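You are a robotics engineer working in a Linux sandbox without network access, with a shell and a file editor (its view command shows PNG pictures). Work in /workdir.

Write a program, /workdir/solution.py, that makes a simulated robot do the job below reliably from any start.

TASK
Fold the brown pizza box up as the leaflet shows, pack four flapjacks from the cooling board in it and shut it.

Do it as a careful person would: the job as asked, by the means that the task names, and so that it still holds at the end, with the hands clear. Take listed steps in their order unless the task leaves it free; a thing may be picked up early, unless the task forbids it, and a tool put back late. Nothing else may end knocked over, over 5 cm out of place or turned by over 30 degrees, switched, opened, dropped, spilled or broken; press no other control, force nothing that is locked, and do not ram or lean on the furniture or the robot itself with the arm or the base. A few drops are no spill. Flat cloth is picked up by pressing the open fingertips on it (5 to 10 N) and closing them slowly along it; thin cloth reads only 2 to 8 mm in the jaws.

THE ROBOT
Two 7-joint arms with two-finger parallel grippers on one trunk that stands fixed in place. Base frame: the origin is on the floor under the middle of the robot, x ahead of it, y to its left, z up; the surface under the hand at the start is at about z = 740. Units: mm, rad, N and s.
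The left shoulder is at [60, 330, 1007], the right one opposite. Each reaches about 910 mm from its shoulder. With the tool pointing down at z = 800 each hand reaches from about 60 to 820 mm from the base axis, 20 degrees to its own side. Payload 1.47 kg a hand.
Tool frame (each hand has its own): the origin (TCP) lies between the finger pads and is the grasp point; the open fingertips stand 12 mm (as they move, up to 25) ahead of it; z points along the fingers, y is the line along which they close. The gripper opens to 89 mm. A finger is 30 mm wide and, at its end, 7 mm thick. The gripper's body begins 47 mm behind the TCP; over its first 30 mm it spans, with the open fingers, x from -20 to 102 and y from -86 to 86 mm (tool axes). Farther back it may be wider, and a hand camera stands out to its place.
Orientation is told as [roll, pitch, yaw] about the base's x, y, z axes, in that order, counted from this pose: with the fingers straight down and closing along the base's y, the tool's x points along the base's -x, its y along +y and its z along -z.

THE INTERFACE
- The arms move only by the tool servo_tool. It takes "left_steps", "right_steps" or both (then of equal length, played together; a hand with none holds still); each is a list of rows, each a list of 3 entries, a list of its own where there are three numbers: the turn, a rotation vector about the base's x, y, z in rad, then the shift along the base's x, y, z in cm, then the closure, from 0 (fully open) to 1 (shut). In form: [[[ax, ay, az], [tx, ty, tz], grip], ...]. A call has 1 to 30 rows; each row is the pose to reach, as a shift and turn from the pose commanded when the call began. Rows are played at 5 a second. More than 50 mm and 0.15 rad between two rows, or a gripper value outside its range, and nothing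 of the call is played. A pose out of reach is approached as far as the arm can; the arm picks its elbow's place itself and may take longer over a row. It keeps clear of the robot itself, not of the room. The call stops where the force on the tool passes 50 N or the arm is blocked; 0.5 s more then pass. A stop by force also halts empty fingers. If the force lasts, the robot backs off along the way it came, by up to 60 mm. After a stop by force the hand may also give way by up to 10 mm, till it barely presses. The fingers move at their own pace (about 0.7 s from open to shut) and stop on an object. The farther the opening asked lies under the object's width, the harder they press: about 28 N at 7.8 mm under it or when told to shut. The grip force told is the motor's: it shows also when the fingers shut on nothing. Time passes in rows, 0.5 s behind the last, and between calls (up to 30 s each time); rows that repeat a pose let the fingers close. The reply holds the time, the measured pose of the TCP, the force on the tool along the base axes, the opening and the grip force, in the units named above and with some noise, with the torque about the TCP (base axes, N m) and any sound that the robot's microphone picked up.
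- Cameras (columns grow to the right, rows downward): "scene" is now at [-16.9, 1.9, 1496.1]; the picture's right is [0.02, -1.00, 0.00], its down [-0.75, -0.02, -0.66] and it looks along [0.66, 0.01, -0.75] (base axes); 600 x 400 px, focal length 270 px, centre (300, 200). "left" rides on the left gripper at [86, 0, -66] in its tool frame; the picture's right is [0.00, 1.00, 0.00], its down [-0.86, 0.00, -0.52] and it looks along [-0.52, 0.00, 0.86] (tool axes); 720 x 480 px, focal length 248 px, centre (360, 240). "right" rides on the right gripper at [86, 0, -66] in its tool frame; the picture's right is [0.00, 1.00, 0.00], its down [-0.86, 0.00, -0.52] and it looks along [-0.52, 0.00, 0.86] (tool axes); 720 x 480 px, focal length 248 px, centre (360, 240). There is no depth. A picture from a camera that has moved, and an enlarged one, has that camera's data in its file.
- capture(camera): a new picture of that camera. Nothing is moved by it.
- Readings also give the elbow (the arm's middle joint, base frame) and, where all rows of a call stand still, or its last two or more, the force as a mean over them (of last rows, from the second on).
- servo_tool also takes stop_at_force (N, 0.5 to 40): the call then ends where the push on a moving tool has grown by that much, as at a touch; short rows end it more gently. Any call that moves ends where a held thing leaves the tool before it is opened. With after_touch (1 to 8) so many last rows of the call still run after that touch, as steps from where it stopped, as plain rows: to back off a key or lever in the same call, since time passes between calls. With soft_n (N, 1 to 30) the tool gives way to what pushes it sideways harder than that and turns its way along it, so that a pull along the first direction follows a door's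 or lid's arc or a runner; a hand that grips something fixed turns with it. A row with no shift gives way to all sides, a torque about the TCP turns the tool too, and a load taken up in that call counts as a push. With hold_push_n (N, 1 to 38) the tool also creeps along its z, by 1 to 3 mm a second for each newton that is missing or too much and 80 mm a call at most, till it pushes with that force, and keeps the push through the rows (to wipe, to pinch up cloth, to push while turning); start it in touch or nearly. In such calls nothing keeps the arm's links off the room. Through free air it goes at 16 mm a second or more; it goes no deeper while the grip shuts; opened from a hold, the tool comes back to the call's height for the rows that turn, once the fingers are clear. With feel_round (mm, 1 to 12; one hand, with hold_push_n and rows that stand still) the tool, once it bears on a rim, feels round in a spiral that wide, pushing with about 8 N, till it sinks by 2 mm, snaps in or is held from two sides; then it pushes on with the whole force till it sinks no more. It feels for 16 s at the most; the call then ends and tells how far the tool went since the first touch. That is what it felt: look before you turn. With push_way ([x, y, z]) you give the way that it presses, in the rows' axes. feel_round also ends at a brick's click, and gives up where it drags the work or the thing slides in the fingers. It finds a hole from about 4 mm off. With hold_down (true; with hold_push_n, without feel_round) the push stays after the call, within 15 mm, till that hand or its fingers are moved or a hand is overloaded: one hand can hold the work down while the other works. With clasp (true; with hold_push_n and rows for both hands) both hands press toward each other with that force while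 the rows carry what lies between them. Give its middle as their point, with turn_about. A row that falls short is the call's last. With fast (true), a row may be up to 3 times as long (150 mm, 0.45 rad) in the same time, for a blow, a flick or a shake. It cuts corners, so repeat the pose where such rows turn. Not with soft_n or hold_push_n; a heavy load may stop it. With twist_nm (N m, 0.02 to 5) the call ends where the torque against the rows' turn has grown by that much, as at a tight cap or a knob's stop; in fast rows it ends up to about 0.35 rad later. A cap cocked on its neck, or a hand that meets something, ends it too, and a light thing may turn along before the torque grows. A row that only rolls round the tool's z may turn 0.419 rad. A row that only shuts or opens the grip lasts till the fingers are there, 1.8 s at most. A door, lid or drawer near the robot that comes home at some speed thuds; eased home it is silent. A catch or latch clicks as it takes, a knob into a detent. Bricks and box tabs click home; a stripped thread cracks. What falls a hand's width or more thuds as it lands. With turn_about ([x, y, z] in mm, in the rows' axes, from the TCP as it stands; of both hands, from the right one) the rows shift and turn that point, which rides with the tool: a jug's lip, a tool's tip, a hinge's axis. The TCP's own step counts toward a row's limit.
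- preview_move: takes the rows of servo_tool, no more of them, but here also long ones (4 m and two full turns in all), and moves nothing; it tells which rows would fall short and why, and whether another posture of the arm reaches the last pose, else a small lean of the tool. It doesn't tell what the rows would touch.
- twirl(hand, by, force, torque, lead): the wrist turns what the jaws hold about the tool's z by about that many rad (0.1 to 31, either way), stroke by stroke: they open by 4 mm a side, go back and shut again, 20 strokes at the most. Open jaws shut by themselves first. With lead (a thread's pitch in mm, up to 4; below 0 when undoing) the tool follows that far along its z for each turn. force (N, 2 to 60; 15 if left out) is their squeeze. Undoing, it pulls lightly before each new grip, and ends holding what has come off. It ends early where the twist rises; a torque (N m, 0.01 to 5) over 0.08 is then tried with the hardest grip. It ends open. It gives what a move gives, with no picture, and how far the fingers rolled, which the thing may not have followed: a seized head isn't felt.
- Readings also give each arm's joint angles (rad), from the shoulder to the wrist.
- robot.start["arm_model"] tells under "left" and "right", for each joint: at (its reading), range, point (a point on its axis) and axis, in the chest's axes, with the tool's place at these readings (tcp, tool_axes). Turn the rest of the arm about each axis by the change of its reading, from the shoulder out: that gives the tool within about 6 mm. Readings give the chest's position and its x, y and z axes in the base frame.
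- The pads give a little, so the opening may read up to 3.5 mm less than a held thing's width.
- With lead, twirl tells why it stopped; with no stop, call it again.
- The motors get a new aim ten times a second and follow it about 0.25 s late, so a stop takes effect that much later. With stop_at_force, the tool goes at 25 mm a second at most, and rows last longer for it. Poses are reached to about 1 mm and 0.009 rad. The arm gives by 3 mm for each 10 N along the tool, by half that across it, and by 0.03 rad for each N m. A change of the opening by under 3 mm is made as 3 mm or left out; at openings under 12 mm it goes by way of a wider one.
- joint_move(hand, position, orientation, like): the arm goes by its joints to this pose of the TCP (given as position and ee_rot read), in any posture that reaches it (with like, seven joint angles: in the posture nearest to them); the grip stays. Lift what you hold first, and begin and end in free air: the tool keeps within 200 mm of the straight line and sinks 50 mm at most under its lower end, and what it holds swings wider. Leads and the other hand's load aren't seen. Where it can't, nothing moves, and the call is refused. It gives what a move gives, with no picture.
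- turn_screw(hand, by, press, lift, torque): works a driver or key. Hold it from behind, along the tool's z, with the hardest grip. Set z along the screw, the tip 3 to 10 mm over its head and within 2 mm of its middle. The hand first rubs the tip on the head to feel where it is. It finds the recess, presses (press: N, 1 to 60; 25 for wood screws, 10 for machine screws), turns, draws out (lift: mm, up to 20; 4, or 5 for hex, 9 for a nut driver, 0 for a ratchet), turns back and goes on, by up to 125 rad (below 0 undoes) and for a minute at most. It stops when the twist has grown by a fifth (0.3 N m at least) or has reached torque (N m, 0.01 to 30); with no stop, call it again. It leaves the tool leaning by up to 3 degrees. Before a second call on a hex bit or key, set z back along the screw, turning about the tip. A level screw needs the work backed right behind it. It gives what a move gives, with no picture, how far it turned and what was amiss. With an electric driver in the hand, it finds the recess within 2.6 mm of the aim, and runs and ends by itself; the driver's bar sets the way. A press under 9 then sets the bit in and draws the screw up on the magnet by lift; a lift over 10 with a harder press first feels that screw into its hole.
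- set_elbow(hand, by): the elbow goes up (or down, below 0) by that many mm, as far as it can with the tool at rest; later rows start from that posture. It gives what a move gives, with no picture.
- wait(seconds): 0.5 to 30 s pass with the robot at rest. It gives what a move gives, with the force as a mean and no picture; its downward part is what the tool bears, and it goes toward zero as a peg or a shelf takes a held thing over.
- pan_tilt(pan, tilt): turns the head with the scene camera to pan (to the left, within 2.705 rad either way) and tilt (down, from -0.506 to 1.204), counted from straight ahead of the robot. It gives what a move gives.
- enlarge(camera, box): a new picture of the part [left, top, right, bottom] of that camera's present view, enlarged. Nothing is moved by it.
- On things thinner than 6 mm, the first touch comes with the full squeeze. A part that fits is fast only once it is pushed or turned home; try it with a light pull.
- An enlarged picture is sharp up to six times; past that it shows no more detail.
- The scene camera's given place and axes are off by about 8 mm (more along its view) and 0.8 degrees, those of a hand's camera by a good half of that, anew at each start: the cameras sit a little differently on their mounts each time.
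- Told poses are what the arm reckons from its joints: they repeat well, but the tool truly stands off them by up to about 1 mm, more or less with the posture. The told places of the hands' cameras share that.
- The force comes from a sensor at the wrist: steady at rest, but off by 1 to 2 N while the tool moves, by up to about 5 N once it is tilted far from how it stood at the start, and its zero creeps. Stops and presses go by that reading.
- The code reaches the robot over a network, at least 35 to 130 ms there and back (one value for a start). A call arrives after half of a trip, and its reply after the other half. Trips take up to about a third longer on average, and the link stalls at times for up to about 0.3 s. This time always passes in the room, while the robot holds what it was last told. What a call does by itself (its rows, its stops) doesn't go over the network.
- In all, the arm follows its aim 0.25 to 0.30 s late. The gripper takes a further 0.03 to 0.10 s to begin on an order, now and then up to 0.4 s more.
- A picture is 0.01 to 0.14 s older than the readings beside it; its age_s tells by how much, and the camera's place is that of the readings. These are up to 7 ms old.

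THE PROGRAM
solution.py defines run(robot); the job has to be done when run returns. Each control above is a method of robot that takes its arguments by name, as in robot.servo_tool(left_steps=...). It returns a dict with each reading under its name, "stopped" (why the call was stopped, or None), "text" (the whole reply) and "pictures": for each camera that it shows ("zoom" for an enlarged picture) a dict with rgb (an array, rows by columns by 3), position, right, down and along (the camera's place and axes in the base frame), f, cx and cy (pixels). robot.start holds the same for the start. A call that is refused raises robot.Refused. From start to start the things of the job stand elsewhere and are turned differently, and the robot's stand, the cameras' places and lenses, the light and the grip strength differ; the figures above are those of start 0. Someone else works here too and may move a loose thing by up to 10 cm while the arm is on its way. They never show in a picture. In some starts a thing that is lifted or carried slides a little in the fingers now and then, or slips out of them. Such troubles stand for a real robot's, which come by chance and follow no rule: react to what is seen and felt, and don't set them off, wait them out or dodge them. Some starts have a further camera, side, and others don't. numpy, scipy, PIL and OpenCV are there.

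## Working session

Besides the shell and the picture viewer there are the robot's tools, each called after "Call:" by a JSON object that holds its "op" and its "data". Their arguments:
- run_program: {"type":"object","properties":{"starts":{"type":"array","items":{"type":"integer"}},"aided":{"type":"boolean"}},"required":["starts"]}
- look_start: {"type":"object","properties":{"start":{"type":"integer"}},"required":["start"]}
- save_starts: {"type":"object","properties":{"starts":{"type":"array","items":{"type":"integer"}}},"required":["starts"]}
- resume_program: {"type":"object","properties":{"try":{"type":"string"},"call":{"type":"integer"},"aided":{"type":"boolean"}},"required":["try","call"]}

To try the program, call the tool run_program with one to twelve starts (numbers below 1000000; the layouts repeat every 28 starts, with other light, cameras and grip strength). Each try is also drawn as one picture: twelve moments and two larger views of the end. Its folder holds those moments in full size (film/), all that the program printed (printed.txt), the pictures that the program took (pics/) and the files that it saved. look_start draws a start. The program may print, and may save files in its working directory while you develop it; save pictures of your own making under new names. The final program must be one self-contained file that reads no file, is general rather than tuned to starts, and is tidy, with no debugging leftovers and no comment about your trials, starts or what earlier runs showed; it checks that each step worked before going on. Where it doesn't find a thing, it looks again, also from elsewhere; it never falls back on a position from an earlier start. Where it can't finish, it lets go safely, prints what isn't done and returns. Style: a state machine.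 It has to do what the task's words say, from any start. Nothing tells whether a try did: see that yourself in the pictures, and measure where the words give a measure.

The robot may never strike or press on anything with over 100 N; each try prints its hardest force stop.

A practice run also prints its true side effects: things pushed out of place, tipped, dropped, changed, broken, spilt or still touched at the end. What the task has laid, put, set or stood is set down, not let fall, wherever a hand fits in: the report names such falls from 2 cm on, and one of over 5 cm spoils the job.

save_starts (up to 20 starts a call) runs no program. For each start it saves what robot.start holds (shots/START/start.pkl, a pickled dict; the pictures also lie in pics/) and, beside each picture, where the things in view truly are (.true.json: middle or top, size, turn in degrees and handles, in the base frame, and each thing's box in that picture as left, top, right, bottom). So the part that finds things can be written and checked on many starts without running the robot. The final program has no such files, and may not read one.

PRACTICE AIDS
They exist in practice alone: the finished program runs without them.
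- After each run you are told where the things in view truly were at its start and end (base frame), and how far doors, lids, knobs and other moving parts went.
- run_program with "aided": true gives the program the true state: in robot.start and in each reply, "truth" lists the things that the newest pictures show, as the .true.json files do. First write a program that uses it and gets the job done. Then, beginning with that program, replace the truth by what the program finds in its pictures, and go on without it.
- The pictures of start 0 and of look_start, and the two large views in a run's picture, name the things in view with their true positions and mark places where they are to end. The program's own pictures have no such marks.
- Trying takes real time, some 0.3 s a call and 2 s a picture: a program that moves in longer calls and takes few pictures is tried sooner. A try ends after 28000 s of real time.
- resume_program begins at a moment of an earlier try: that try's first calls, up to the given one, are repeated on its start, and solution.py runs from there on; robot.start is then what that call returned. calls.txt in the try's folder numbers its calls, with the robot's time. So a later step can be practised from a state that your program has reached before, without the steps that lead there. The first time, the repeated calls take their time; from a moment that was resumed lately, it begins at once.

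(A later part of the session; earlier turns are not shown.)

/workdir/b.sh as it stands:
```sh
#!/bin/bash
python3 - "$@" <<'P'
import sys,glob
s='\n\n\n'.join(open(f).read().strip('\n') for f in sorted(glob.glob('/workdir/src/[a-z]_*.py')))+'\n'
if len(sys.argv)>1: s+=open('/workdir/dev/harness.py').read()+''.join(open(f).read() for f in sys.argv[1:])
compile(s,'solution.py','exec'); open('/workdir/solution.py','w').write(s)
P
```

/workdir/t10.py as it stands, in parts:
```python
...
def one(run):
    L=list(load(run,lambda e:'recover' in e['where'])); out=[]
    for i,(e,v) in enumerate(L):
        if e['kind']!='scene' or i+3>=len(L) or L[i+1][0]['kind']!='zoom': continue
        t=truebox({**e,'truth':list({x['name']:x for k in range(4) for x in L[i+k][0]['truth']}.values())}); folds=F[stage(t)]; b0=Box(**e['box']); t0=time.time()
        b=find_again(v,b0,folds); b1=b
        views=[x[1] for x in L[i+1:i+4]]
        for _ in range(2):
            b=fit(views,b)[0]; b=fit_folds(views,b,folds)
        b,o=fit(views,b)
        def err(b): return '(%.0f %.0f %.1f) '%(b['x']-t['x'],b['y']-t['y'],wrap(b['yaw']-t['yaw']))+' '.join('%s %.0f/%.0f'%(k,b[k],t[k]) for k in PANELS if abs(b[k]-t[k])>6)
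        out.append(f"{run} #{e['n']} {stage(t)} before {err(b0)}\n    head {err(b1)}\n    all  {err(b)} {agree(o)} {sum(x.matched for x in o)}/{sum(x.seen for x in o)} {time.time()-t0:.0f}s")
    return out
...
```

```bash
cd /workdir && sed -i "s/folds=F\[stage(t)\]/folds=F[os.environ.get('S') or stage(t)]/" t10.py && S=SIDES python3 t10.py 069_start19 069_start17 | cut -c1-170; ./b.sh dev/r4.py
```

```text
069_start19 #122 EARS before (-1 -6 -2.1) near side 12/87
    head (-2 0 0.9) near side 67/87
    all  (1 0 0.0)  True [164 381]/[170 501] 1s
069_start17 #237 EARS before (-2 -7 -1.7) near side 61/84 near front ear -15/-6 near back ear -15/-6
    head (-3 0 1.3) near side 102/84 near front ear -15/-6 near back ear -15/-6
    all  (-0 0 -0.0) near front ear -15/-6 near back ear -15/-6 True [150 344]/[167 461] 1s
```

Call:
{"op": "run_program", "data": {"starts": [19,17,3,6,12,24,18,5,7,22,26,1], "aided": true}}

```text
start 19: the program ran to its end; ended at 720 s after 418 calls; force stops 0; side effects: none; picture: runs/070_start19/film.png
truly, at the start (base frame, mm): brown pizza box middle [648.0, -78.0, 741.0], turned -168.0 degrees; flapjack middle [723.0, 179.0, 759.0], turned -88.0 degrees; brown pizza box inside top [648.0, -80.0, 743.0], turned -168.0 degrees; flapjack middle [648.0, 208.0, 759.0], turned -98.0 degrees; flapjack middle [801.0, 197.0, 759.0], turned -96.0 degrees; flapjack middle [569.0, 190.0, 759.0], turned -92.0 degrees; brown pizza box right side middle [544.0, -100.0, 741.0], turned to -0.0 degrees (shut 90.0, open 0.0); brown pizza box right back ear middle [565.0, -198.0, 741.0], turned to 0.0 degrees (shut 90.0, open 0.0); brown pizza box right front ear middle [523.0, 0.0, 741.0], turned to -0.0 degrees (shut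 90.0, open 0.0); brown pizza box right lid wing middle [596.0, -293.0, 741.0], turned to 0.0 degrees (shut 90.0, open 0.0); brown pizza box back wall middle [669.0, -177.0, 741.0], turned to -0.0 degrees (shut 90.0, open 0.0); brown pizza box front wall middle [627.0, 20.0, 741.0], turned to -0.0 degrees (shut 90.0, open 0.0); brown pizza box inner wall middle [616.0, 74.0, 741.0], turned to 0.0 degrees (shut 90.0, open 0.0); cooling board middle [685.0, 194.0, 745.0], turned -94.0 degrees; brown pizza box wall top middle [621.0, 47.0, 741.0], turned to -0.0 degrees (shut 90.0, open 0.0); brown pizza box lid middle [688.0, -270.0, 741.0], turned to 0.0 degrees (shut 90.0, open 0.0)
truly, at the end (base frame, mm): brown pizza box middle [514.0, -48.0, 741.0], turned -178.0 degrees; flapjack middle [550.0, -78.0, 752.0], turned 2.0 degrees; brown pizza box inside top [514.0, -49.0, 743.0], turned -178.0 degrees; flapjack middle [484.0, -82.0, 752.0], turned -88.0 degrees; flapjack middle [542.0, -20.0, 752.0], turned -88.0 degrees; flapjack middle [481.0, -23.0, 752.0], turned -88.0 degrees
truly, parts that move: brown pizza box right side turns from 90 (shut) to 0 (open) degrees: -0 at the start, -0 to 150.1 on the way, 89.7 at the end; brown pizza box right back ear turns from 90 (shut) to 0 (open) degrees: 0 at the start, -42.2 to 161.6 on the way, 90 at the end; brown pizza box right front ear turns from 90 (shut) to 0 (open) degrees: -0 at the start, -42.3 to 146 on the way, 89.6 at the end; brown pizza box right lid wing turns from 90 (shut) to 0 (open) degrees: 0 at the start, 0 to 160.7 on the way, 95.8 at the end; brown pizza box back wall turns from 90 (shut) to 0 (open) degrees: -0 at the start, -1 to 90.5 on the way, 87.5 at the end; brown pizza box front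 wall turns from 90 (shut) to 0 (open) degrees: -0 at the start, -0 to 91.4 on the way, 89.4 at the end; brown pizza box inner wall turns from 90 (shut) to 0 (open) degrees: 0 at the start, 0 to 109.5 on the way, 94 at the end; brown pizza box wall top turns from 90 (shut) to 0 (open) degrees: -0 at the start, -0.1 to 90.1 on the way, 85.1 at the end

start 17: the program ran to its end; ended at 914 s after 573 calls; force stops 0; side effects: none; picture: runs/070_start17/film.png
truly, at the start (base frame, mm): brown pizza box middle [653.0, -151.0, 741.0], turned 6.0 degrees; flapjack middle [612.0, 266.0, 759.0], turned -100.0 degrees; brown pizza box inside top [653.0, -149.0, 743.0], turned 6.0 degrees; flapjack middle [763.0, 233.0, 759.0], turned -96.0 degrees; flapjack middle [692.0, 273.0, 759.0], turned -106.0 degrees; flapjack middle [843.0, 240.0, 759.0], turned -104.0 degrees; brown pizza box left side middle [548.0, -161.0, 741.0], turned to -0.0 degrees (shut 90.0, open 0.0); brown pizza box left back ear middle [538.0, -62.0, 741.0], turned to 0.0 degrees (shut 90.0, open 0.0); brown pizza box left front ear middle [558.0, -263.0, 741.0], turned to -0.0 degrees (shut 90.0, open 0.0); brown pizza box left lid wing middle [538.0, 38.0, 741.0], turned to 0.0 degrees (shut 90.0, open 0.0); brown pizza box back wall middle [643.0, -50.0, 741.0], turned to -0.0 degrees (shut 90.0, open 0.0); brown pizza box front wall middle [663.0, -251.0, 741.0], turned to -0.0 degrees (shut 90.0, open 0.0); brown pizza box lid middle [633.0, 45.0, 741.0], turned to 0.0 degrees (shut 90.0, open 0.0); brown pizza box wall top middle [666.0, -278.0, 741.0], turned to -0.0 degrees (shut 90.0, open 0.0); brown pizza box inner wall middle [669.0, -305.0, 741.0], turned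 to 0.0 degrees (shut 90.0, open 0.0); brown pizza box lid flap middle [624.0, 135.0, 741.0], turned to 0.0 degrees (shut 90.0, open 0.0)
truly, at the end (base frame, mm): brown pizza box middle [553.0, -49.0, 741.0], turned 180.0 degrees; flapjack middle [591.0, -82.0, 752.0], turned -1.0 degrees; brown pizza box inside top [553.0, -51.0, 743.0], turned 180.0 degrees; flapjack middle [525.0, -80.0, 752.0], turned 89.0 degrees; flapjack middle [585.0, -24.0, 752.0], turned -90.0 degrees
truly, parts that move: brown pizza box left side turns from 90 (shut) to 0 (open) degrees: -0 at the start, -0 to 146.5 on the way, 89.7 at the end; brown pizza box left back ear turns from 90 (shut) to 0 (open) degrees: 0 at the start, -27.9 to 160.2 on the way, 90.8 at the end; brown pizza box left front ear turns from 90 (shut) to 0 (open) degrees: -0 at the start, -27.9 to 147.2 on the way, 89.6 at the end; brown pizza box left lid wing turns from 90 (shut) to 0 (open) degrees: 0 at the start, -0.2 to 163.8 on the way, 97.3 at the end; brown pizza box back wall turns from 90 (shut) to 0 (open) degrees: -0 at the start, -1 to 90.6 on the way, 87.6 at the end; brown pizza box front wall turns from 90 (shut) to 0 (open) degrees: -0 at the start, -0 to 92 on the way, 89.4 at the end; brown pizza box lid turns from 90 (shut) to 0 (open) degrees: 0 at the start, -3.7 to 94.2 on the way, 94.2 at the end; brown pizza box wall top turns from 90 (shut) to 0 (open) degrees: -0 at the start, -0.1 to 88.2 on the way, 82.8 at the end

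start 3: the program ran to its end; ended at 787 s after 426 calls; force stops 0; side effects: none; picture: runs/070_start3/film.png
truly, at the start (base frame, mm): brown pizza box middle [539.0, -63.0, 741.0], turned 169.0 degrees; flapjack middle [728.0, 210.0, 759.0], turned -92.0 degrees; brown pizza box inside top [539.0, -65.0, 743.0], turned 169.0 degrees; flapjack middle [882.0, 217.0, 759.0], turned -89.0 degrees; flapjack middle [652.0, 183.0, 759.0], turned -85.0 degrees; flapjack middle [806.0, 189.0, 759.0], turned -82.0 degrees; brown pizza box right back ear middle [417.0, -142.0, 741.0], turned to 0.0 degrees (shut 90.0, open 0.0); brown pizza box right side middle [435.0, -43.0, 741.0], turned to -0.0 degrees (shut 90.0, open 0.0); brown pizza box back wall middle [520.0, -162.0, 741.0], turned to -0.0 degrees (shut 90.0, open 0.0); brown pizza box right lid wing middle [408.0, -241.0, 741.0], turned to 0.0 degrees (shut 90.0, open 0.0); brown pizza box lid middle [503.0, -256.0, 741.0], turned to -0.0 degrees (shut 90.0, open 0.0); brown pizza box right front ear middle [455.0, 57.0, 741.0], turned to -0.0 degrees (shut 90.0, open 0.0); brown pizza box left back ear middle [624.0, -181.0, 741.0], turned to 0.0 degrees (shut 90.0, open 0.0); brown pizza box front wall middle [558.0, 36.0, 741.0], turned to -0.0 degrees (shut 90.0, open 0.0); brown pizza box left side middle [643.0, -83.0, 741.0], turned to -0.0 degrees (shut 90.0, open 0.0); brown pizza box wall top middle [563.0, 63.0, 741.0], turned to -0.0 degrees (shut 90.0, open 0.0)
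truly, at the end (base frame, mm): brown pizza box middle [508.0, -54.0, 741.0], turned -180.0 degrees; flapjack middle [541.0, -90.0, 752.0], turned 0.0 degrees; flapjack middle [806.0, 189.0, 759.0], turned -82.0 degrees; flapjack middle [728.0, 210.0, 759.0], turned -92.0 degrees; brown pizza box left back ear middle [562.0, -127.0, 765.0], turned to 90.3 degrees (shut 90.0, open 0.0); brown pizza box back wall middle [508.0, -149.0, 757.0], turned to 39.1 degrees (shut 90.0, open 0.0); brown pizza box left side middle [589.0, -53.0, 766.0], turned to 90.3 degrees (shut 90.0, open 0.0); brown pizza box right back ear middle [454.0, -127.0, 765.0], turned to 90.0 degrees (shut 90.0, open 0.0); brown pizza box left lid wing middle [583.0, -205.0, 839.0], turned to 96.3 degrees (shut 90.0, open 0.0); brown pizza box lid middle [509.0, -217.0, 824.0], turned to 7.8 degrees (shut 90.0, open 0.0); brown pizza box right side middle [426.0, -54.0, 766.0], turned to 91.0 degrees (shut 90.0, open 0.0); brown pizza box right lid wing middle [435.0, -206.0, 839.0], turned to 99.7 degrees (shut 90.0, open 0.0); brown pizza box wall top middle [507.0, 20.0, 790.0], turned to 81.7 degrees (shut 90.0, open 0.0); brown pizza box inner wall middle [507.0, 16.0, 767.0], turned to 97.4 degrees (shut 90.0, open 0.0); brown pizza box front wall middle [507.0, 23.0, 766.0], turned to 89.5 degrees (shut 90.0, open 0.0); brown pizza box lid flap middle [509.0, -257.0, 894.0], turned to 67.7 degrees (shut 90.0, open 0.0)
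truly, parts that move: brown pizza box right back ear turns from 90 (shut) to 0 (open) degrees: 0 at the start, -48 to 160.5 on the way, 90 at the end; brown pizza box right side turns from 90 (shut) to 0 (open) degrees: -0 at the start, -0 to 151.6 on the way, 91 at the end; brown pizza box back wall turns from 90 (shut) to 0 (open) degrees: -0 at the start, -1.3 to 39.3 on the way, 39.1 at the end; brown pizza box right lid wing turns from 90 (shut) to 0 (open) degrees: 0 at the start, 0 to 166.9 on the way, 99.7 at the end; brown pizza box lid turns from 90 (shut) to 0 (open) degrees: -0 at the start, -2.4 to 23.1 on the way, 7.8 at the end; brown pizza box right front ear turns from 90 (shut) to 0 (open) degrees: -0 at the start, -48 to 145.4 on the way, 89.6 at the end; brown pizza box left back ear turns from 90 (shut) to 0 (open) degrees: 0 at the start, -27.9 to 158.5 on the way, 90.3 at the end; brown pizza box front wall turns from 90 (shut) to 0 (open) degrees: -0 at the start, -0 to 91.7 on the way, 89.5 at the end

start 6: the program ran to its end; ended at 702 s after 386 calls; force stops 0; side effects: none; picture: runs/070_start6/film.png
truly, at the start (base frame, mm): brown pizza box middle [524.0, -147.0, 741.0], turned -168.0 degrees; flapjack middle [707.0, 121.0, 759.0], turned -85.0 degrees; brown pizza box inside top [524.0, -149.0, 743.0], turned -168.0 degrees; flapjack middle [553.0, 125.0, 759.0], turned -89.0 degrees; flapjack middle [630.0, 147.0, 759.0], turned -95.0 degrees; flapjack middle [784.0, 143.0, 759.0], turned -93.0 degrees; brown pizza box right side middle [421.0, -168.0, 741.0], turned to -0.0 degrees (shut 90.0, open 0.0); brown pizza box right front ear middle [400.0, -68.0, 741.0], turned to -0.0 degrees (shut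 90.0, open 0.0); brown pizza box right back ear middle [441.0, -266.0, 741.0], turned to 0.0 degrees (shut 90.0, open 0.0); brown pizza box front wall middle [504.0, -48.0, 741.0], turned to -0.0 degrees (shut 90.0, open 0.0); brown pizza box wall top middle [498.0, -21.0, 741.0], turned to -0.0 degrees (shut 90.0, open 0.0); brown pizza box back wall middle [544.0, -246.0, 741.0], turned to -0.0 degrees (shut 90.0, open 0.0); brown pizza box inner wall middle [493.0, 5.0, 741.0], turned to 0.0 degrees (shut 90.0, open 0.0); brown pizza box left side middle [628.0, -126.0, 741.0], turned to -0.0 degrees (shut 90.0, open 0.0); brown pizza box left front ear middle [607.0, -25.0, 741.0], turned to -0.0 degrees (shut 90.0, open 0.0); brown pizza box right lid wing middle [471.0, -361.0, 741.0], turned to 0.0 degrees (shut 90.0, open 0.0)
truly, at the end (base frame, mm): brown pizza box middle [526.0, -50.0, 741.0], turned 180.0 degrees; brown pizza box inside top [526.0, -51.0, 743.0], turned 180.0 degrees
truly, parts that move: brown pizza box right side turns from 90 (shut) to 0 (open) degrees: -0 at the start, -0 to 146 on the way, 89.4 at the end; brown pizza box right front ear turns from 90 (shut) to 0 (open) degrees: -0 at the start, -27.6 to 145.2 on the way, 89.6 at the end; brown pizza box right back ear turns from 90 (shut) to 0 (open) degrees: 0 at the start, -27.6 to 159.7 on the way, 89.4 at the end; brown pizza box front wall turns from 90 (shut) to 0 (open) degrees: -0 at the start, -0 to 91.6 on the way, 89.4 at the end; brown pizza box wall top turns from 90 (shut) to 0 (open) degrees: -0 at the start, -0.1 to 88.1 on the way, 83.7 at the end; brown pizza box back wall turns from 90 (shut) to 0 (open) degrees: -0 at the start, -0.2 to 90.5 on the way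, 87.3 at the end; brown pizza box inner wall turns from 90 (shut) to 0 (open) degrees: 0 at the start, 0 to 108.5 on the way, 95.4 at the end; brown pizza box left side turns from 90 (shut) to 0 (open) degrees: -0 at the start, -0 to 147.5 on the way, 89.4 at the end

start 12: the program ran to its end; ended at 744 s after 443 calls; force stops 0; side effects: none; picture: runs/070_start12/film.png
truly, at the start (base frame, mm): brown pizza box middle [549.0, -170.0, 741.0], turned 101.0 degrees; flapjack middle [576.0, 151.0, 759.0], turned 177.0 degrees; brown pizza box inside top [547.0, -170.0, 743.0], turned 101.0 degrees; flapjack middle [560.0, 383.0, 759.0], turned -179.0 degrees; flapjack middle [581.0, 305.0, 759.0], turned 174.0 degrees; flapjack middle [554.0, 229.0, 759.0], turned -176.0 degrees; brown pizza box right back ear middle [430.0, -86.0, 741.0], turned to 0.0 degrees (shut 90.0, open 0.0); brown pizza box right lid wing middle [335.0, -115.0, 741.0], turned to 0.0 degrees (shut 90.0, open 0.0); brown pizza box back wall middle [450.0, -190.0, 741.0], turned to -0.0 degrees (shut 90.0, open 0.0); brown pizza box lid middle [357.0, -208.0, 741.0], turned to -0.0 degrees (shut 90.0, open 0.0); brown pizza box right side middle [528.0, -66.0, 741.0], turned to -0.0 degrees (shut 90.0, open 0.0); brown pizza box lid flap middle [267.0, -226.0, 741.0], turned to -0.0 degrees (shut 90.0, open 0.0); cooling board middle [568.0, 268.0, 745.0], turned 178.0 degrees; brown pizza box left lid wing middle [372.0, -302.0, 741.0], turned to 0.0 degrees (shut 90.0, open 0.0); brown pizza box left back ear middle [471.0, -293.0, 741.0], turned to 0.0 degrees (shut 90.0, open 0.0); brown pizza box right front ear middle [629.0, -46.0, 741.0], turned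 to -0.0 degrees (shut 90.0, open 0.0)
truly, at the end (base frame, mm): brown pizza box middle [500.0, -46.0, 741.0], turned 180.0 degrees; brown pizza box inside top [500.0, -47.0, 743.0], turned 180.0 degrees; cooling board middle [568.0, 268.0, 745.0], turned 178.0 degrees
truly, parts that move: brown pizza box right back ear turns from 90 (shut) to 0 (open) degrees: 0 at the start, -25.8 to 159.1 on the way, 91.4 at the end; brown pizza box right lid wing turns from 90 (shut) to 0 (open) degrees: 0 at the start, 0 to 161 on the way, 96 at the end; brown pizza box back wall turns from 90 (shut) to 0 (open) degrees: -0 at the start, -0.4 to 90.6 on the way, 87.6 at the end; brown pizza box lid turns from 90 (shut) to 0 (open) degrees: -0 at the start, -3.6 to 93.1 on the way, 93.1 at the end; brown pizza box right side turns from 90 (shut) to 0 (open) degrees: -0 at the start, -0 to 145.4 on the way, 89.5 at the end; brown pizza box lid flap turns from 90 (shut) to 0 (open) degrees: -0 at the start, -0 to 114 on the way, 86.6 at the end; brown pizza box left lid wing turns from 90 (shut) to 0 (open) degrees: 0 at the start, -0.1 to 162.8 on the way, 97 at the end; brown pizza box left back ear turns from 90 (shut) to 0 (open) degrees: 0 at the start, -27.9 to 160 on the way, 91.4 at the end

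start 24: the program ran to its end; ended at 696 s after 377 calls; force stops 0; side effects: none; picture: runs/070_start24/film.png
truly, at the start (base frame, mm): brown pizza box middle [541.0, -69.0, 741.0], turned 168.0 degrees; flapjack middle [830.0, 349.0, 759.0], turned -75.0 degrees; brown pizza box inside top [540.0, -71.0, 743.0], turned 168.0 degrees; flapjack middle [763.0, 305.0, 759.0], turned -68.0 degrees; flapjack middle [615.0, 262.0, 759.0], turned -71.0 degrees; flapjack middle [682.0, 306.0, 759.0], turned -78.0 degrees; brown pizza box right back ear middle [417.0, -145.0, 741.0], turned to 0.0 degrees (shut 90.0, open 0.0); brown pizza box right side middle [437.0, -47.0, 741.0], turned to -0.0 degrees (shut 90.0, open 0.0); brown pizza box back wall middle [520.0, -168.0, 741.0], turned to -0.0 degrees (shut 90.0, open 0.0); brown pizza box right lid wing middle [406.0, -244.0, 741.0], turned to 0.0 degrees (shut 90.0, open 0.0); brown pizza box lid middle [500.0, -261.0, 741.0], turned to 0.0 degrees (shut 90.0, open 0.0); brown pizza box right front ear middle [459.0, 53.0, 741.0], turned to -0.0 degrees (shut 90.0, open 0.0); brown pizza box front wall middle [562.0, 29.0, 741.0], turned to -0.0 degrees (shut 90.0, open 0.0); brown pizza box left back ear middle [623.0, -189.0, 741.0], turned to 0.0 degrees (shut 90.0, open 0.0); brown pizza box left side middle [644.0, -92.0, 741.0], turned to -0.0 degrees (shut 90.0, open 0.0); brown pizza box wall top middle [568.0, 56.0, 741.0], turned to -0.0 degrees (shut 90.0, open 0.0)
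truly, at the end (base frame, mm): brown pizza box middle [516.0, -63.0, 741.0], turned 180.0 degrees; flapjack middle [552.0, -96.0, 752.0], turned 0.0 degrees; brown pizza box inside top [516.0, -65.0, 743.0], turned 180.0 degrees; flapjack middle [485.0, -96.0, 752.0], turned -90.0 degrees; flapjack middle [547.0, -38.0, 752.0], turned -90.0 degrees; flapjack middle [482.0, -36.0, 752.0], turned -1.0 degrees; brown pizza box right back ear middle [461.0, -136.0, 766.0], turned to 89.5 degrees (shut 90.0, open 0.0)
truly, parts that move: brown pizza box right back ear turns from 90 (shut) to 0 (open) degrees: 0 at the start, -39.7 to 162.8 on the way, 89.5 at the end; brown pizza box right side turns from 90 (shut) to 0 (open) degrees: -0 at the start, -0 to 149.5 on the way, 89.5 at the end; brown pizza box back wall turns from 90 (shut) to 0 (open) degrees: -0 at the start, -1.1 to 90.5 on the way, 87.5 at the end; brown pizza box right lid wing turns from 90 (shut) to 0 (open) degrees: 0 at the start, 0 to 165.5 on the way, 98.8 at the end; brown pizza box lid turns from 90 (shut) to 0 (open) degrees: 0 at the start, -1.7 to 93.5 on the way, 93.5 at the end; brown pizza box right front ear turns from 90 (shut) to 0 (open) degrees: -0 at the start, -39.8 to 145.4 on the way, 89.6 at the end; brown pizza box front wall turns from 90 (shut) to 0 (open) degrees: -0 at the start, -0 to 91.6 on the way, 89.4 at the end; brown pizza box left back ear turns from 90 (shut) to 0 (open) degrees: 0 at the start, -27.9 to 158.4 on the way, 89.5 at the end

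start 18: the program ran to its end; ended at 994 s after 627 calls; force stops 0; side effects: none; picture: runs/070_start18/film.png
truly, at the start (base frame, mm): brown pizza box middle [620.0, 19.0, 741.0], turned 176.0 degrees; flapjack middle [803.0, 283.0, 759.0], turned -121.0 degrees; brown pizza box inside top [620.0, 17.0, 743.0], turned 176.0 degrees; flapjack middle [724.0, 301.0, 759.0], turned -114.0 degrees; flapjack middle [590.0, 377.0, 759.0], turned -117.0 degrees; flapjack middle [669.0, 360.0, 759.0], turned -124.0 degrees; brown pizza box right back ear middle [508.0, -74.0, 741.0], turned to 0.0 degrees (shut 90.0, open 0.0); brown pizza box right side middle [514.0, 26.0, 741.0], turned to -0.0 degrees (shut 90.0, open 0.0); brown pizza box right lid wing middle [511.0, -174.0, 741.0], turned to 0.0 degrees (shut 90.0, open 0.0); brown pizza box right front ear middle [521.0, 128.0, 741.0], turned to -0.0 degrees (shut 90.0, open 0.0); brown pizza box back wall middle [613.0, -82.0, 741.0], turned to -0.0 degrees (shut 90.0, open 0.0); brown pizza box inner wall middle [630.0, 173.0, 741.0], turned to 0.0 degrees (shut 90.0, open 0.0); cooling board middle [696.0, 330.0, 745.0], turned -120.0 degrees; brown pizza box lid middle [607.0, -177.0, 741.0], turned to 0.0 degrees (shut 90.0, open 0.0); brown pizza box wall top middle [628.0, 147.0, 741.0], turned to -0.0 degrees (shut 90.0, open 0.0); brown pizza box front wall middle [627.0, 119.0, 741.0], turned to -0.0 degrees (shut 90.0, open 0.0)
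truly, at the end (base frame, mm): brown pizza box middle [554.0, -48.0, 741.0], turned -180.0 degrees; flapjack middle [584.0, -21.0, 752.0], turned -90.0 degrees; brown pizza box inside top [554.0, -49.0, 743.0], turned -180.0 degrees; flapjack middle [584.0, -80.0, 752.0], turned -90.0 degrees; flapjack middle [773.0, 277.0, 759.0], turned -121.0 degrees; flapjack middle [723.0, 301.0, 759.0], turned -114.0 degrees; cooling board middle [696.0, 330.0, 745.0], turned -120.0 degrees; brown pizza box left front ear middle [606.0, 26.0, 766.0], turned to 89.6 degrees (shut 90.0, open 0.0); brown pizza box lid flap middle [555.0, -269.0, 878.0], turned to 68.3 degrees (shut 90.0, open 0.0); brown pizza box wall top middle [553.0, 26.0, 790.0], turned to 81.3 degrees (shut 90.0, open 0.0); brown pizza box front wall middle [553.0, 29.0, 766.0], turned to 89.5 degrees (shut 90.0, open 0.0); brown pizza box inner wall middle [553.0, 22.0, 767.0], turned to 97.8 degrees (shut 90.0, open 0.0); brown pizza box right lid wing middle [480.0, -211.0, 829.0], turned to 98.8 degrees (shut 90.0, open 0.0); brown pizza box left side middle [636.0, -47.0, 766.0], turned to 89.0 degrees (shut 90.0, open 0.0); leaflet middle [998.0, 23.0, 873.0], turned -84.0 degrees; brown pizza box lid middle [555.0, -220.0, 813.0], turned to 6.7 degrees (shut 90.0, open 0.0)
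truly, parts that move: brown pizza box right back ear turns from 90 (shut) to 0 (open) degrees: 0 at the start, -42.8 to 161.5 on the way, 90.1 at the end; brown pizza box right side turns from 90 (shut) to 0 (open) degrees: -0 at the start, -0 to 150.3 on the way, 89 at the end; brown pizza box right lid wing turns from 90 (shut) to 0 (open) degrees: 0 at the start, 0 to 165.6 on the way, 98.8 at the end; brown pizza box right front ear turns from 90 (shut) to 0 (open) degrees: -0 at the start, -42.8 to 145.3 on the way, 89.6 at the end; brown pizza box back wall turns from 90 (shut) to 0 (open) degrees: -0 at the start, -1 to 40 on the way, 33 at the end; brown pizza box inner wall turns from 90 (shut) to 0 (open) degrees: 0 at the start, 0 to 119.9 on the way, 97.8 at the end; brown pizza box lid turns from 90 (shut) to 0 (open) degrees: 0 at the start, -3.7 to 22.6 on the way, 6.7 at the end; brown pizza box wall top turns from 90 (shut) to 0 (open) degrees: -0 at the start, -0 to 87 on the way, 81.3 at the end

start 5: the program ran to its end; ended at 707 s after 412 calls; force stops 0; side effects: none; picture: runs/070_start5/film.png
truly, at the start (base frame, mm): brown pizza box middle [623.0, -276.0, 741.0], turned 158.0 degrees; flapjack middle [682.0, 68.0, 759.0], turned -30.0 degrees; brown pizza box inside top [622.0, -277.0, 743.0], turned 158.0 degrees; flapjack middle [785.0, 276.0, 759.0], turned -34.0 degrees; flapjack middle [703.0, 146.0, 759.0], turned -36.0 degrees; flapjack middle [764.0, 198.0, 759.0], turned -26.0 degrees; brown pizza box right side middle [525.0, -235.0, 741.0], turned to 0.0 degrees (shut 90.0, open 0.0); cooling board middle [733.0, 172.0, 745.0], turned -32.0 degrees; brown pizza box right front ear middle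 [564.0, -141.0, 741.0], turned to -0.0 degrees (shut 90.0, open 0.0); brown pizza box right back ear middle [487.0, -328.0, 741.0], turned to 0.0 degrees (shut 90.0, open 0.0); brown pizza box front wall middle [661.0, -182.0, 741.0], turned to -0.0 degrees (shut 90.0, open 0.0); brown pizza box wall top middle [672.0, -157.0, 741.0], turned to -0.0 degrees (shut 90.0, open 0.0); brown pizza box back wall middle [585.0, -369.0, 741.0], turned to -0.0 degrees (shut 90.0, open 0.0); brown pizza box right lid wing middle [459.0, -424.0, 741.0], turned to 0.0 degrees (shut 90.0, open 0.0); brown pizza box inner wall middle [682.0, -132.0, 741.0], turned to 0.0 degrees (shut 90.0, open 0.0); brown pizza box lid middle [548.0, -457.0, 741.0], turned to 0.0 degrees (shut 90.0, open 0.0)
truly, at the end (base frame, mm): brown pizza box middle [559.0, -52.0, 741.0], turned -180.0 degrees; flapjack middle [588.0, -83.0, 752.0], turned 90.0 degrees; brown pizza box inside top [559.0, -53.0, 743.0], turned -180.0 degrees; flapjack middle [527.0, -84.0, 752.0], turned 90.0 degrees; flapjack middle [588.0, -25.0, 752.0], turned 91.0 degrees; flapjack middle [528.0, -24.0, 752.0], turned 90.0 degrees
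truly, parts that move: brown pizza box right side turns from 90 (shut) to 0 (open) degrees: 0 at the start, 0 to 144.8 on the way, 89.4 at the end; brown pizza box right front ear turns from 90 (shut) to 0 (open) degrees: -0 at the start, -24.1 to 143.5 on the way, 89.6 at the end; brown pizza box right back ear turns from 90 (shut) to 0 (open) degrees: 0 at the start, -24.1 to 157.5 on the way, 89.8 at the end; brown pizza box front wall turns from 90 (shut) to 0 (open) degrees: -0 at the start, -0 to 93 on the way, 89.4 at the end; brown pizza box wall top turns from 90 (shut) to 0 (open) degrees: -0 at the start, -0 to 88.1 on the way, 82.9 at the end; brown pizza box back wall turns from 90 (shut) to 0 (open) degrees: -0 at the start, -1.1 to 90.6 on the way, 87.5 at the end; brown pizza box right lid wing turns from 90 (shut) to 0 (open) degrees: 0 at the start, 0 to 161.1 on the way, 95.3 at the end; brown pizza box inner wall turns from 90 (shut) to 0 (open) degrees: 0 at the start, 0 to 111.4 on the way, 96.2 at the end

start 7: the program ran to its end; ended at 507 s after 279 calls; force stops 0; side effects: bake box front is still touched; bake box inner is still touched; picture: runs/070_start7/film.png
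truly, at the start (base frame, mm): brown pizza box middle [474.0, -252.0, 741.0], turned -137.0 degrees; flapjack middle [606.0, 12.0, 759.0], turned 151.0 degrees; brown pizza box inside top [476.0, -254.0, 743.0], turned -137.0 degrees; flapjack middle [677.0, 148.0, 759.0], turned 149.0 degrees; flapjack middle [691.0, 228.0, 759.0], turned 155.0 degrees; flapjack middle [620.0, 91.0, 759.0], turned 159.0 degrees; brown pizza box right front ear middle [327.0, -249.0, 741.0], turned to -0.0 degrees (shut 90.0, open 0.0); brown pizza box front wall middle [406.0, -178.0, 741.0], turned to -0.0 degrees (shut 90.0, open 0.0); brown pizza box right side middle [397.0, -324.0, 741.0], turned to 0.0 degrees (shut 90.0, open 0.0); brown pizza box wall top middle [388.0, -158.0, 741.0], turned to -0.0 degrees (shut 90.0, open 0.0); brown pizza box inner wall middle [369.0, -138.0, 741.0], turned to 0.0 degrees (shut 90.0, open 0.0); cooling board middle [649.0, 120.0, 745.0], turned 153.0 degrees; brown pizza box right back ear middle [465.0, -398.0, 741.0], turned to 0.0 degrees (shut 90.0, open 0.0); brown pizza box left front ear middle [483.0, -106.0, 741.0], turned to -0.0 degrees (shut 90.0, open 0.0); brown pizza box back wall middle [543.0, -326.0, 741.0], turned to -0.0 degrees (shut 90.0, open 0.0); brown pizza box left side middle [552.0, -181.0, 741.0], turned to -0.0 degrees (shut 90.0, open 0.0)
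truly, at the end (base frame, mm): brown pizza box middle [499.0, -222.0, 742.0], turned -176.0 degrees; flapjack middle [606.0, 12.0, 759.0], turned 151.0 degrees; brown pizza box inside top [499.0, -223.0, 743.0], turned -176.0 degrees; flapjack middle [620.0, 91.0, 759.0], turned 159.0 degrees; brown pizza box wall top middle [494.0, -149.0, 790.0], turned to 87.9 degrees (shut 90.0, open 0.0); brown pizza box inner wall middle [494.0, -152.0, 766.0], turned to 92.8 degrees (shut 90.0, open 0.0); brown pizza box front wall middle [493.0, -145.0, 766.0], turned to 89.8 degrees (shut 90.0, open 0.0); brown pizza box right front ear middle [441.0, -153.0, 766.0], turned to 89.6 degrees (shut 90.0, open 0.0); brown pizza box left front ear middle [546.0, -145.0, 766.0], turned to 89.6 degrees (shut 90.0, open 0.0); brown pizza box right side middle [418.0, -228.0, 766.0], turned to 89.3 degrees (shut 90.0, open 0.0); brown pizza box right back ear middle [450.0, -299.0, 766.0], turned to 89.4 degrees (shut 90.0, open 0.0); brown pizza box left side middle [581.0, -216.0, 766.0], turned to 89.3 degrees (shut 90.0, open 0.0); brown pizza box left back ear middle [559.0, -289.0, 766.0], turned to 92.4 degrees (shut 90.0, open 0.0); brown pizza box back wall middle [507.0, -322.0, 741.0], turned to -0.0 degrees (shut 90.0, open 0.0); brown pizza box right lid wing middle [419.0, -428.0, 742.0], turned to 0.0 degrees (shut 90.0, open 0.0); brown pizza box lid middle [514.0, -418.0, 741.0], turned to 0.0 degrees (shut 90.0, open 0.0)
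truly, parts that move: brown pizza box right front ear turns from 90 (shut) to 0 (open) degrees: -0 at the start, -27.6 to 144.8 on the way, 89.6 at the end; brown pizza box front wall turns from 90 (shut) to 0 (open) degrees: -0 at the start, -0 to 92 on the way, 89.8 at the end; brown pizza box right side turns from 90 (shut) to 0 (open) degrees: 0 at the start, 0 to 146 on the way, 89.3 at the end; brown pizza box wall top turns from 90 (shut) to 0 (open) degrees: -0 at the start, -0.1 to 92.3 on the way, 87.9 at the end; brown pizza box inner wall turns from 90 (shut) to 0 (open) degrees: 0 at the start, 0 to 109.3 on the way, 92.8 at the end; brown pizza box right back ear turns from 90 (shut) to 0 (open) degrees: 0 at the start, -27.5 to 158.5 on the way, 89.4 at the end; brown pizza box left front ear turns from 90 (shut) to 0 (open) degrees: -0 at the start, -27.8 to 147.5 on the way, 89.6 at the end; brown pizza box back wall turns from 90 (shut) to 0 (open) degrees: -0 at the start, -1 to 0.1 on the way, -0 at the end

start 22: the program ran to its end; ended at 711 s after 411 calls; force stops 0; side effects: none; picture: runs/070_start22/film.png
truly, at the start (base frame, mm): brown pizza box middle [529.0, -339.0, 741.0], turned 158.0 degrees; flapjack middle [640.0, 88.0, 759.0], turned -109.0 degrees; brown pizza box inside top [529.0, -341.0, 743.0], turned 158.0 degrees; flapjack middle [580.0, 142.0, 759.0], turned -119.0 degrees; flapjack middle [500.0, 153.0, 759.0], turned -112.0 degrees; flapjack middle [720.0, 78.0, 759.0], turned -116.0 degrees; brown pizza box right side middle [431.0, -301.0, 741.0], turned to -0.0 degrees (shut 90.0, open 0.0); cooling board middle [609.0, 116.0, 745.0], turned -115.0 degrees; brown pizza box right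 front ear middle [469.0, -205.0, 741.0], turned to -0.0 degrees (shut 90.0, open 0.0); brown pizza box front wall middle [566.0, -246.0, 741.0], turned to -0.0 degrees (shut 90.0, open 0.0); brown pizza box right back ear middle [394.0, -394.0, 741.0], turned to 0.0 degrees (shut 90.0, open 0.0); brown pizza box wall top middle [576.0, -220.0, 741.0], turned to -0.0 degrees (shut 90.0, open 0.0); brown pizza box back wall middle [492.0, -433.0, 741.0], turned to -0.0 degrees (shut 90.0, open 0.0); brown pizza box inner wall middle [586.0, -195.0, 741.0], turned to 0.0 degrees (shut 90.0, open 0.0); brown pizza box left side middle [628.0, -378.0, 741.0], turned to -0.0 degrees (shut 90.0, open 0.0); brown pizza box left front ear middle [665.0, -283.0, 741.0], turned to -0.0 degrees (shut 90.0, open 0.0)
truly, at the end (base frame, mm): brown pizza box middle [521.0, -46.0, 741.0], turned 180.0 degrees; brown pizza box inside top [521.0, -48.0, 743.0], turned 180.0 degrees
truly, parts that move: brown pizza box right side turns from 90 (shut) to 0 (open) degrees: -0 at the start, -0 to 144.3 on the way, 89.5 at the end; brown pizza box right front ear turns from 90 (shut) to 0 (open) degrees: -0 at the start, -22.9 to 145.2 on the way, 89.6 at the end; brown pizza box front wall turns from 90 (shut) to 0 (open) degrees: -0 at the start, -0 to 92.4 on the way, 89.5 at the end; brown pizza box right back ear turns from 90 (shut) to 0 (open) degrees: 0 at the start, -22.8 to 161.6 on the way, 90 at the end; brown pizza box wall top turns from 90 (shut) to 0 (open) degrees: -0 at the start, -0 to 85.9 on the way, 80.1 at the end; brown pizza box back wall turns from 90 (shut) to 0 (open) degrees: -0 at the start, -0.4 to 90.6 on the way, 87.5 at the end; brown pizza box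 inner wall turns from 90 (shut) to 0 (open) degrees: 0 at the start, 0 to 114.1 on the way, 99 at the end; brown pizza box left side turns from 90 (shut) to 0 (open) degrees: -0 at the start, -0 to 146.7 on the way, 89.4 at the end

start 26: the program ran to its end; ended at 765 s after 436 calls; force stops 0; side effects: none; picture: runs/070_start26/film.png
truly, at the start (base frame, mm): brown pizza box middle [531.0, -179.0, 741.0], turned -139.0 degrees; flapjack middle [401.0, 276.0, 759.0], turned 40.0 degrees; brown pizza box inside top [532.0, -180.0, 743.0], turned -139.0 degrees; flapjack middle [571.0, 118.0, 759.0], turned 44.0 degrees; flapjack middle [502.0, 160.0, 759.0], turned 37.0 degrees; flapjack middle [470.0, 234.0, 759.0], turned 47.0 degrees; brown pizza box front wall middle [465.0, -102.0, 741.0], turned to -0.0 degrees (shut 90.0, open 0.0); brown pizza box wall top middle [447.0, -82.0, 741.0], turned to -0.0 degrees (shut 90.0, open 0.0); cooling board middle [486.0, 197.0, 745.0], turned 41.0 degrees; brown pizza box right front ear middle [384.0, -170.0, 741.0], turned to -0.0 degrees (shut 90.0, open 0.0); brown pizza box inner wall middle [429.0, -61.0, 741.0], turned to 0.0 degrees (shut 90.0, open 0.0); brown pizza box right side middle [451.0, -248.0, 741.0], turned to -0.0 degrees (shut 90.0, open 0.0); brown pizza box left front ear middle [544.0, -32.0, 741.0], turned to -0.0 degrees (shut 90.0, open 0.0); brown pizza box left side middle [611.0, -109.0, 741.0], turned to -0.0 degrees (shut 90.0, open 0.0); brown pizza box back wall middle [597.0, -255.0, 741.0], turned to -0.0 degrees (shut 90.0, open 0.0); brown pizza box right back ear middle [517.0, -323.0, 741.0], turned to 0.0 degrees (shut 90.0, open 0.0)
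truly, at the end (base frame, mm): brown pizza box middle [504.0, -63.0, 741.0], turned 180.0 degrees; flapjack middle [533.0, -36.0, 752.0], turned 89.0 degrees; brown pizza box inside top [504.0, -65.0, 743.0], turned 180.0 degrees; flapjack middle [474.0, -34.0, 752.0], turned 89.0 degrees; flapjack middle [473.0, -95.0, 752.0], turned 89.0 degrees; flapjack middle [533.0, -95.0, 752.0], turned 89.0 degrees; cooling board middle [487.0, 197.0, 745.0], turned 41.0 degrees; brown pizza box right back ear middle [448.0, -135.0, 766.0], turned to 90.7 degrees (shut 90.0, open 0.0)
truly, parts that move: brown pizza box front wall turns from 90 (shut) to 0 (open) degrees: -0 at the start, -0 to 91.7 on the way, 89.4 at the end; brown pizza box wall top turns from 90 (shut) to 0 (open) degrees: -0 at the start, -0.1 to 90.7 on the way, 84.6 at the end; brown pizza box right front ear turns from 90 (shut) to 0 (open) degrees: -0 at the start, -27.9 to 146.3 on the way, 89.6 at the end; brown pizza box inner wall turns from 90 (shut) to 0 (open) degrees: 0 at the start, 0 to 110 on the way, 94.6 at the end; brown pizza box right side turns from 90 (shut) to 0 (open) degrees: -0 at the start, -0 to 146.6 on the way, 89.4 at the end; brown pizza box left front ear turns from 90 (shut) to 0 (open) degrees: -0 at the start, -29.2 to 144 on the way, 89.6 at the end; brown pizza box left side turns from 90 (shut) to 0 (open) degrees: -0 at the start, -0 to 147 on the way, 89.5 at the end; brown pizza box back wall turns from 90 (shut) to 0 (open) degrees: -0 at the start, -0.5 to 90.6 on the way, 87.5 at the end

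start 1: the program ran to its end; ended at 1191 s after 712 calls; force stops 0; side effects: none; picture: runs/070_start1/film.png
truly, at the start (base frame, mm): brown pizza box middle [607.0, -231.0, 741.0], turned 143.0 degrees; flapjack middle [776.0, 216.0, 759.0], turned 172.0 degrees; brown pizza box inside top [606.0, -232.0, 743.0], turned 143.0 degrees; flapjack middle [756.0, -15.0, 759.0], turned 167.0 degrees; flapjack middle [747.0, 65.0, 759.0], turned 175.0 degrees; flapjack middle [785.0, 136.0, 759.0], turned 165.0 degrees; brown pizza box right back ear middle [463.0, -248.0, 741.0], turned to 0.0 degrees (shut 90.0, open 0.0); brown pizza box right side middle [523.0, -167.0, 741.0], turned to 0.0 degrees (shut 90.0, open 0.0); brown pizza box right lid wing middle [412.0, -333.0, 741.0], turned to 0.0 degrees (shut 90.0, open 0.0); brown pizza box back wall middle [547.0, -311.0, 741.0], turned to -0.0 degrees (shut 90.0, open 0.0); brown pizza box right front ear middle [585.0, -85.0, 741.0], turned to -0.0 degrees (shut 90.0, open 0.0); brown pizza box lid middle [490.0, -388.0, 741.0], turned to -0.0 degrees (shut 90.0, open 0.0); brown pizza box front wall middle [668.0, -150.0, 741.0], turned to -0.0 degrees (shut 90.0, open 0.0); brown pizza box wall top middle [684.0, -128.0, 741.0], turned to -0.0 degrees (shut 90.0, open 0.0); brown pizza box lid flap middle [435.0, -460.0, 741.0], turned to 0.0 degrees (shut 90.0, open 0.0); brown pizza box left back ear middle [632.0, -374.0, 741.0], turned to 0.0 degrees (shut 90.0, open 0.0)
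truly, at the end (base frame, mm): brown pizza box middle [553.0, -46.0, 741.0], turned -180.0 degrees; brown pizza box inside top [553.0, -48.0, 743.0], turned -180.0 degrees
truly, parts that move: brown pizza box right back ear turns from 90 (shut) to 0 (open) degrees: 0 at the start, -23.3 to 159.6 on the way, 91 at the end; brown pizza box right side turns from 90 (shut) to 0 (open) degrees: 0 at the start, 0 to 144.5 on the way, 89.5 at the end; brown pizza box right lid wing turns from 90 (shut) to 0 (open) degrees: 0 at the start, 0 to 160.5 on the way, 95.7 at the end; brown pizza box back wall turns from 90 (shut) to 0 (open) degrees: -0 at the start, -0.7 to 90.6 on the way, 87.6 at the end; brown pizza box right front ear turns from 90 (shut) to 0 (open) degrees: -0 at the start, -23.4 to 144.8 on the way, 89.6 at the end; brown pizza box lid turns from 90 (shut) to 0 (open) degrees: -0 at the start, -3.7 to 93.6 on the way, 93.6 at the end; brown pizza box front wall turns from 90 (shut) to 0 (open) degrees: -0 at the start, -0 to 92.2 on the way, 89.4 at the end; brown pizza box wall top turns from 90 (shut) to 0 (open) degrees: -0 at the start, -0 to 87.6 on the way, 83.5 at the end
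```

```bash
cd /workdir; ls -l --time-style=full-iso runs/070_*/log.txt | awk '{print $7}' | cut -c1-8 | sort | tail -1; for s in 19 17 3 6 12 24 18 5 7 22 26 1; do echo "=== $s: $(grep -E '^While|^The box|^Not done|thud|Error' runs/070_start$s/log.txt | cut -c1-110 | uniq -c | tr -s ' ' | tr '\n' '|') $(grep cover runs/070_start$s/log.txt | awk '{print $2}' | tr '\n' ' ')"; done
```

```text
00:32:09
=== 19:  1 The box is folded, packed and shut.| 0.00 1.03 2.03 2.98 3.88 
=== 17:  1 While folding the sides up: the box is not where it was.| 1 While folding the lid's wings and flap: the flap stands at only 0 degrees.| 1 The box is folded, packed and shut.| recover t=134 recover: t=633 0.13 1.03 2.03 2.96 3.87 
=== 3:  1 While folding the sides up: the near side stands at only 43 degrees.| 2 While rolling the front wall over: the box is not where it was.| 1 While packing the four flapjacks: the left hand does not get there.| recover t=166 recover: t=368 recover:: t=446 0.00 recover::: 
=== 6:  1 The box is folded, packed and shut.| 0.12 0.99 1.90 2.73 3.12 
=== 12:  1 The box is folded, packed and shut.| 0.14 1.03 1.94 2.90 3.46 
=== 24:  1 The box is folded, packed and shut.| 0.00 1.02 1.94 2.96 3.52 
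=== 18:  4 While packing the four flapjacks: the fingers do not get hold of a flapjack.| 0.00 recover t=610 0.15 1.07 2.00 recover: t=790 2.04 recover:: t=895 1.97 recover::: 
=== 5:  1 The box is folded, packed and shut.| 0.00 1.01 1.98 2.85 3.39 
=== 7:  2 While rolling the front wall over: the right hand does not get there.| 1 While drawing the left hand back: the left hand does not get there.| 1 While rolling the front wall over: the right hand does not get there.| 1 While drawing the right hand back: the right hand does not get there.| 1 While rolling the front wall over: the right hand does not get there.| recover t=338 recover: 223 t=413 recover:: 250 t=473 recover::: 
=== 22:  1 The box is folded, packed and shut.| 0.12 1.01 1.95 2.68 3.21 
=== 26:  1 While folding the sides up: the near side stands at only 45 degrees.| 1 The box is folded, packed and shut.| recover t=179 0.26 1.18 1.77 2.20 2.82 
=== 1:  3 While packing the four flapjacks: the fingers do not get hold of a flapjack.| 1 The box is folded, packed and shut.| 0.00 recover t=652 0.12 1.08 recover: t=820 1.07 recover:: t=951 1.10 2.01 3.02 3.59 
```

```bash
cd /workdir; cp -r src src_bak4; for s in 18 1; do echo == $s; sed -n '/== pack/,$p' runs/070_start$s/log.txt | grep -v "leg to\|locate" | cut -c1-120 | head -32; done
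```

```text
== 18
== pack 280 t=504
  cover 0.00 true []
  #286 jacks (-1 0 0) (1 2 6) (-1 1 -1) (1 -2 -1) of 4
  #289 jacks (5 0 1) (2 1 -0) (-1 0 -0) of 4
  #291 jacks (2 2 -2) (1 1 -2) of 4
  #294 jacks (5 0 -0) (2 2 -0) (2 0 1) (0 -0 0) of 4
  #296 jacks (3 2 -6) (0 0 0) of 4
  #301 jacks (6 0 0) (2 2 2) (1 0 -2) (-0 -0 0) of 4
  #303 jacks (3 4 -5) (0 0 0) of 4
  #308 jacks (4 0 2) (2 3 3) (1 0 -1) (0 0 0) of 4
  #310 jacks (4 6 -10) (1 1 0) of 4
  #315 jacks (6 0 2) (2 2 2) (0 -1 0) (1 0 -2) of 4
  #317 jacks (3 2 -2) (0 0 0) of 4
  #322 jacks (5 0 3) (2 2 1) (2 0 0) (0 -0 1) of 4
  #324 jacks (4 4 -4) (0 1 0) of 4
  #329 jacks (5 0 3) (2 2 1) (1 0 -1) (-0 -1 1) of 4
  #331 jacks (2 2 -0) (0 0 -0) of 4
  #336 jacks (4 0 0) (2 2 0) (2 1 -2) (0 -0 2) of 4
  #338 jacks (3 2 -4) (0 0 0) of 4
  #343 jacks (4 0 0) (2 2 4) (2 0 0) (0 0 0) of 4
  #345 jacks (3 2 -4) (0 0 0) of 4
  #350 jacks (4 0 -2) (2 2 2) (2 1 -2) (0 0 0) of 4
  #352 jacks (4 2 -4) (0 0 0) of 4
While packing the four flapjacks: the fingers do not get hold of a flapjack.
== recover 355 t=590
#366 t=610 recover:review (554 -47 180.1) err (-0.2 1.2 0.1) tilt 0 wtop 90/81 nwing 96/99 lid 10/8 iwall 90/98
== pack: 367 t=612
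  cover 0.15 true []
  #373 jacks (-0 0 4) (0 0 1) (-127 -370 -62) of 4
  #375 jacks (-222 -426 -71) (-163 -403 -46) of 4
  #378 jacks of 4
  #381 jacks of 4
== 1
== pack 283 t=528
  cover 0.00 true []
  #289 jacks (1 2 0) (2 2 4) (-3 1 0) (-2 1 5) of 4
  #292 jacks (2 -2 0) (2 1 0) (2 1 1) of 4
  #294 jacks (4 2 2) (2 0 0) of 4
  #297 jacks (1 -2 -0) (2 1 -0) (1 2 0) (2 2 0) of 4
  #299 jacks (2 2 2) (2 0 0) of 4
  #304 jacks (1 -1 -0) (2 1 0) (2 2 -0) (2 2 1) of 4
  #306 jacks (2 2 2) (2 0 0) of 4
  #311 jacks (1 -1 -1) (2 2 0) (2 2 -1) (2 2 1) of 4
  #313 jacks (2 2 1) (2 0 1) of 4
  #318 jacks (1 -2 0) (2 1 -0) (1 2 0) (2 2 1) of 4
  #320 jacks (3 2 1) (2 0 0) of 4
  #325 jacks (1 2 0) (1 -1 0) (2 1 0) (2 2 0) of 4
  #327 jacks (2 2 2) (2 -0 0) of 4
  #332 jacks (1 -1 -0) (2 2 0) (2 2 -0) (2 2 2) of 4
  #334 jacks (2 2 2) (2 0 0) of 4
  #339 jacks (1 -2 -0) (2 1 -0) (2 2 -0) (2 2 0) of 4
  #341 jacks (3 2 -0) (2 -2 1) of 4
  #346 jacks (2 -1 -0) (2 1 -1) (2 2 0) (2 2 -0) of 4
  #348 jacks (2 2 2) (2 0 0) of 4
  #353 jacks (2 -1 0) (2 1 -0) (2 2 0) (2 2 1) of 4
  #355 jacks (2 2 1) (2 1 -0) (2 0 0) of 4
While packing the four flapjacks: the fingers do not get hold of a flapjack.
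== recover 358 t=632
#369 t=652 recover:review (553 -48 180.3) err (0.6 0.6 0.3) tilt 0 wtop 90/84 lid 12/8 iwall 90/95
== pack: 370 t=654
  cover 0.12 true []
  #376 jacks (0 2 1) (0 2 0) (-2 0 2) (-2 0 4) of 4
  #379 jacks (2 2 0) (4 0 0) (3 0 3) of 4
  #381 jacks (2 2 0) (2 0 -2) (3 0 2) of 4
  cover 1.08 true [(array([-30., -27.,  12.]), 90, 0)]
```

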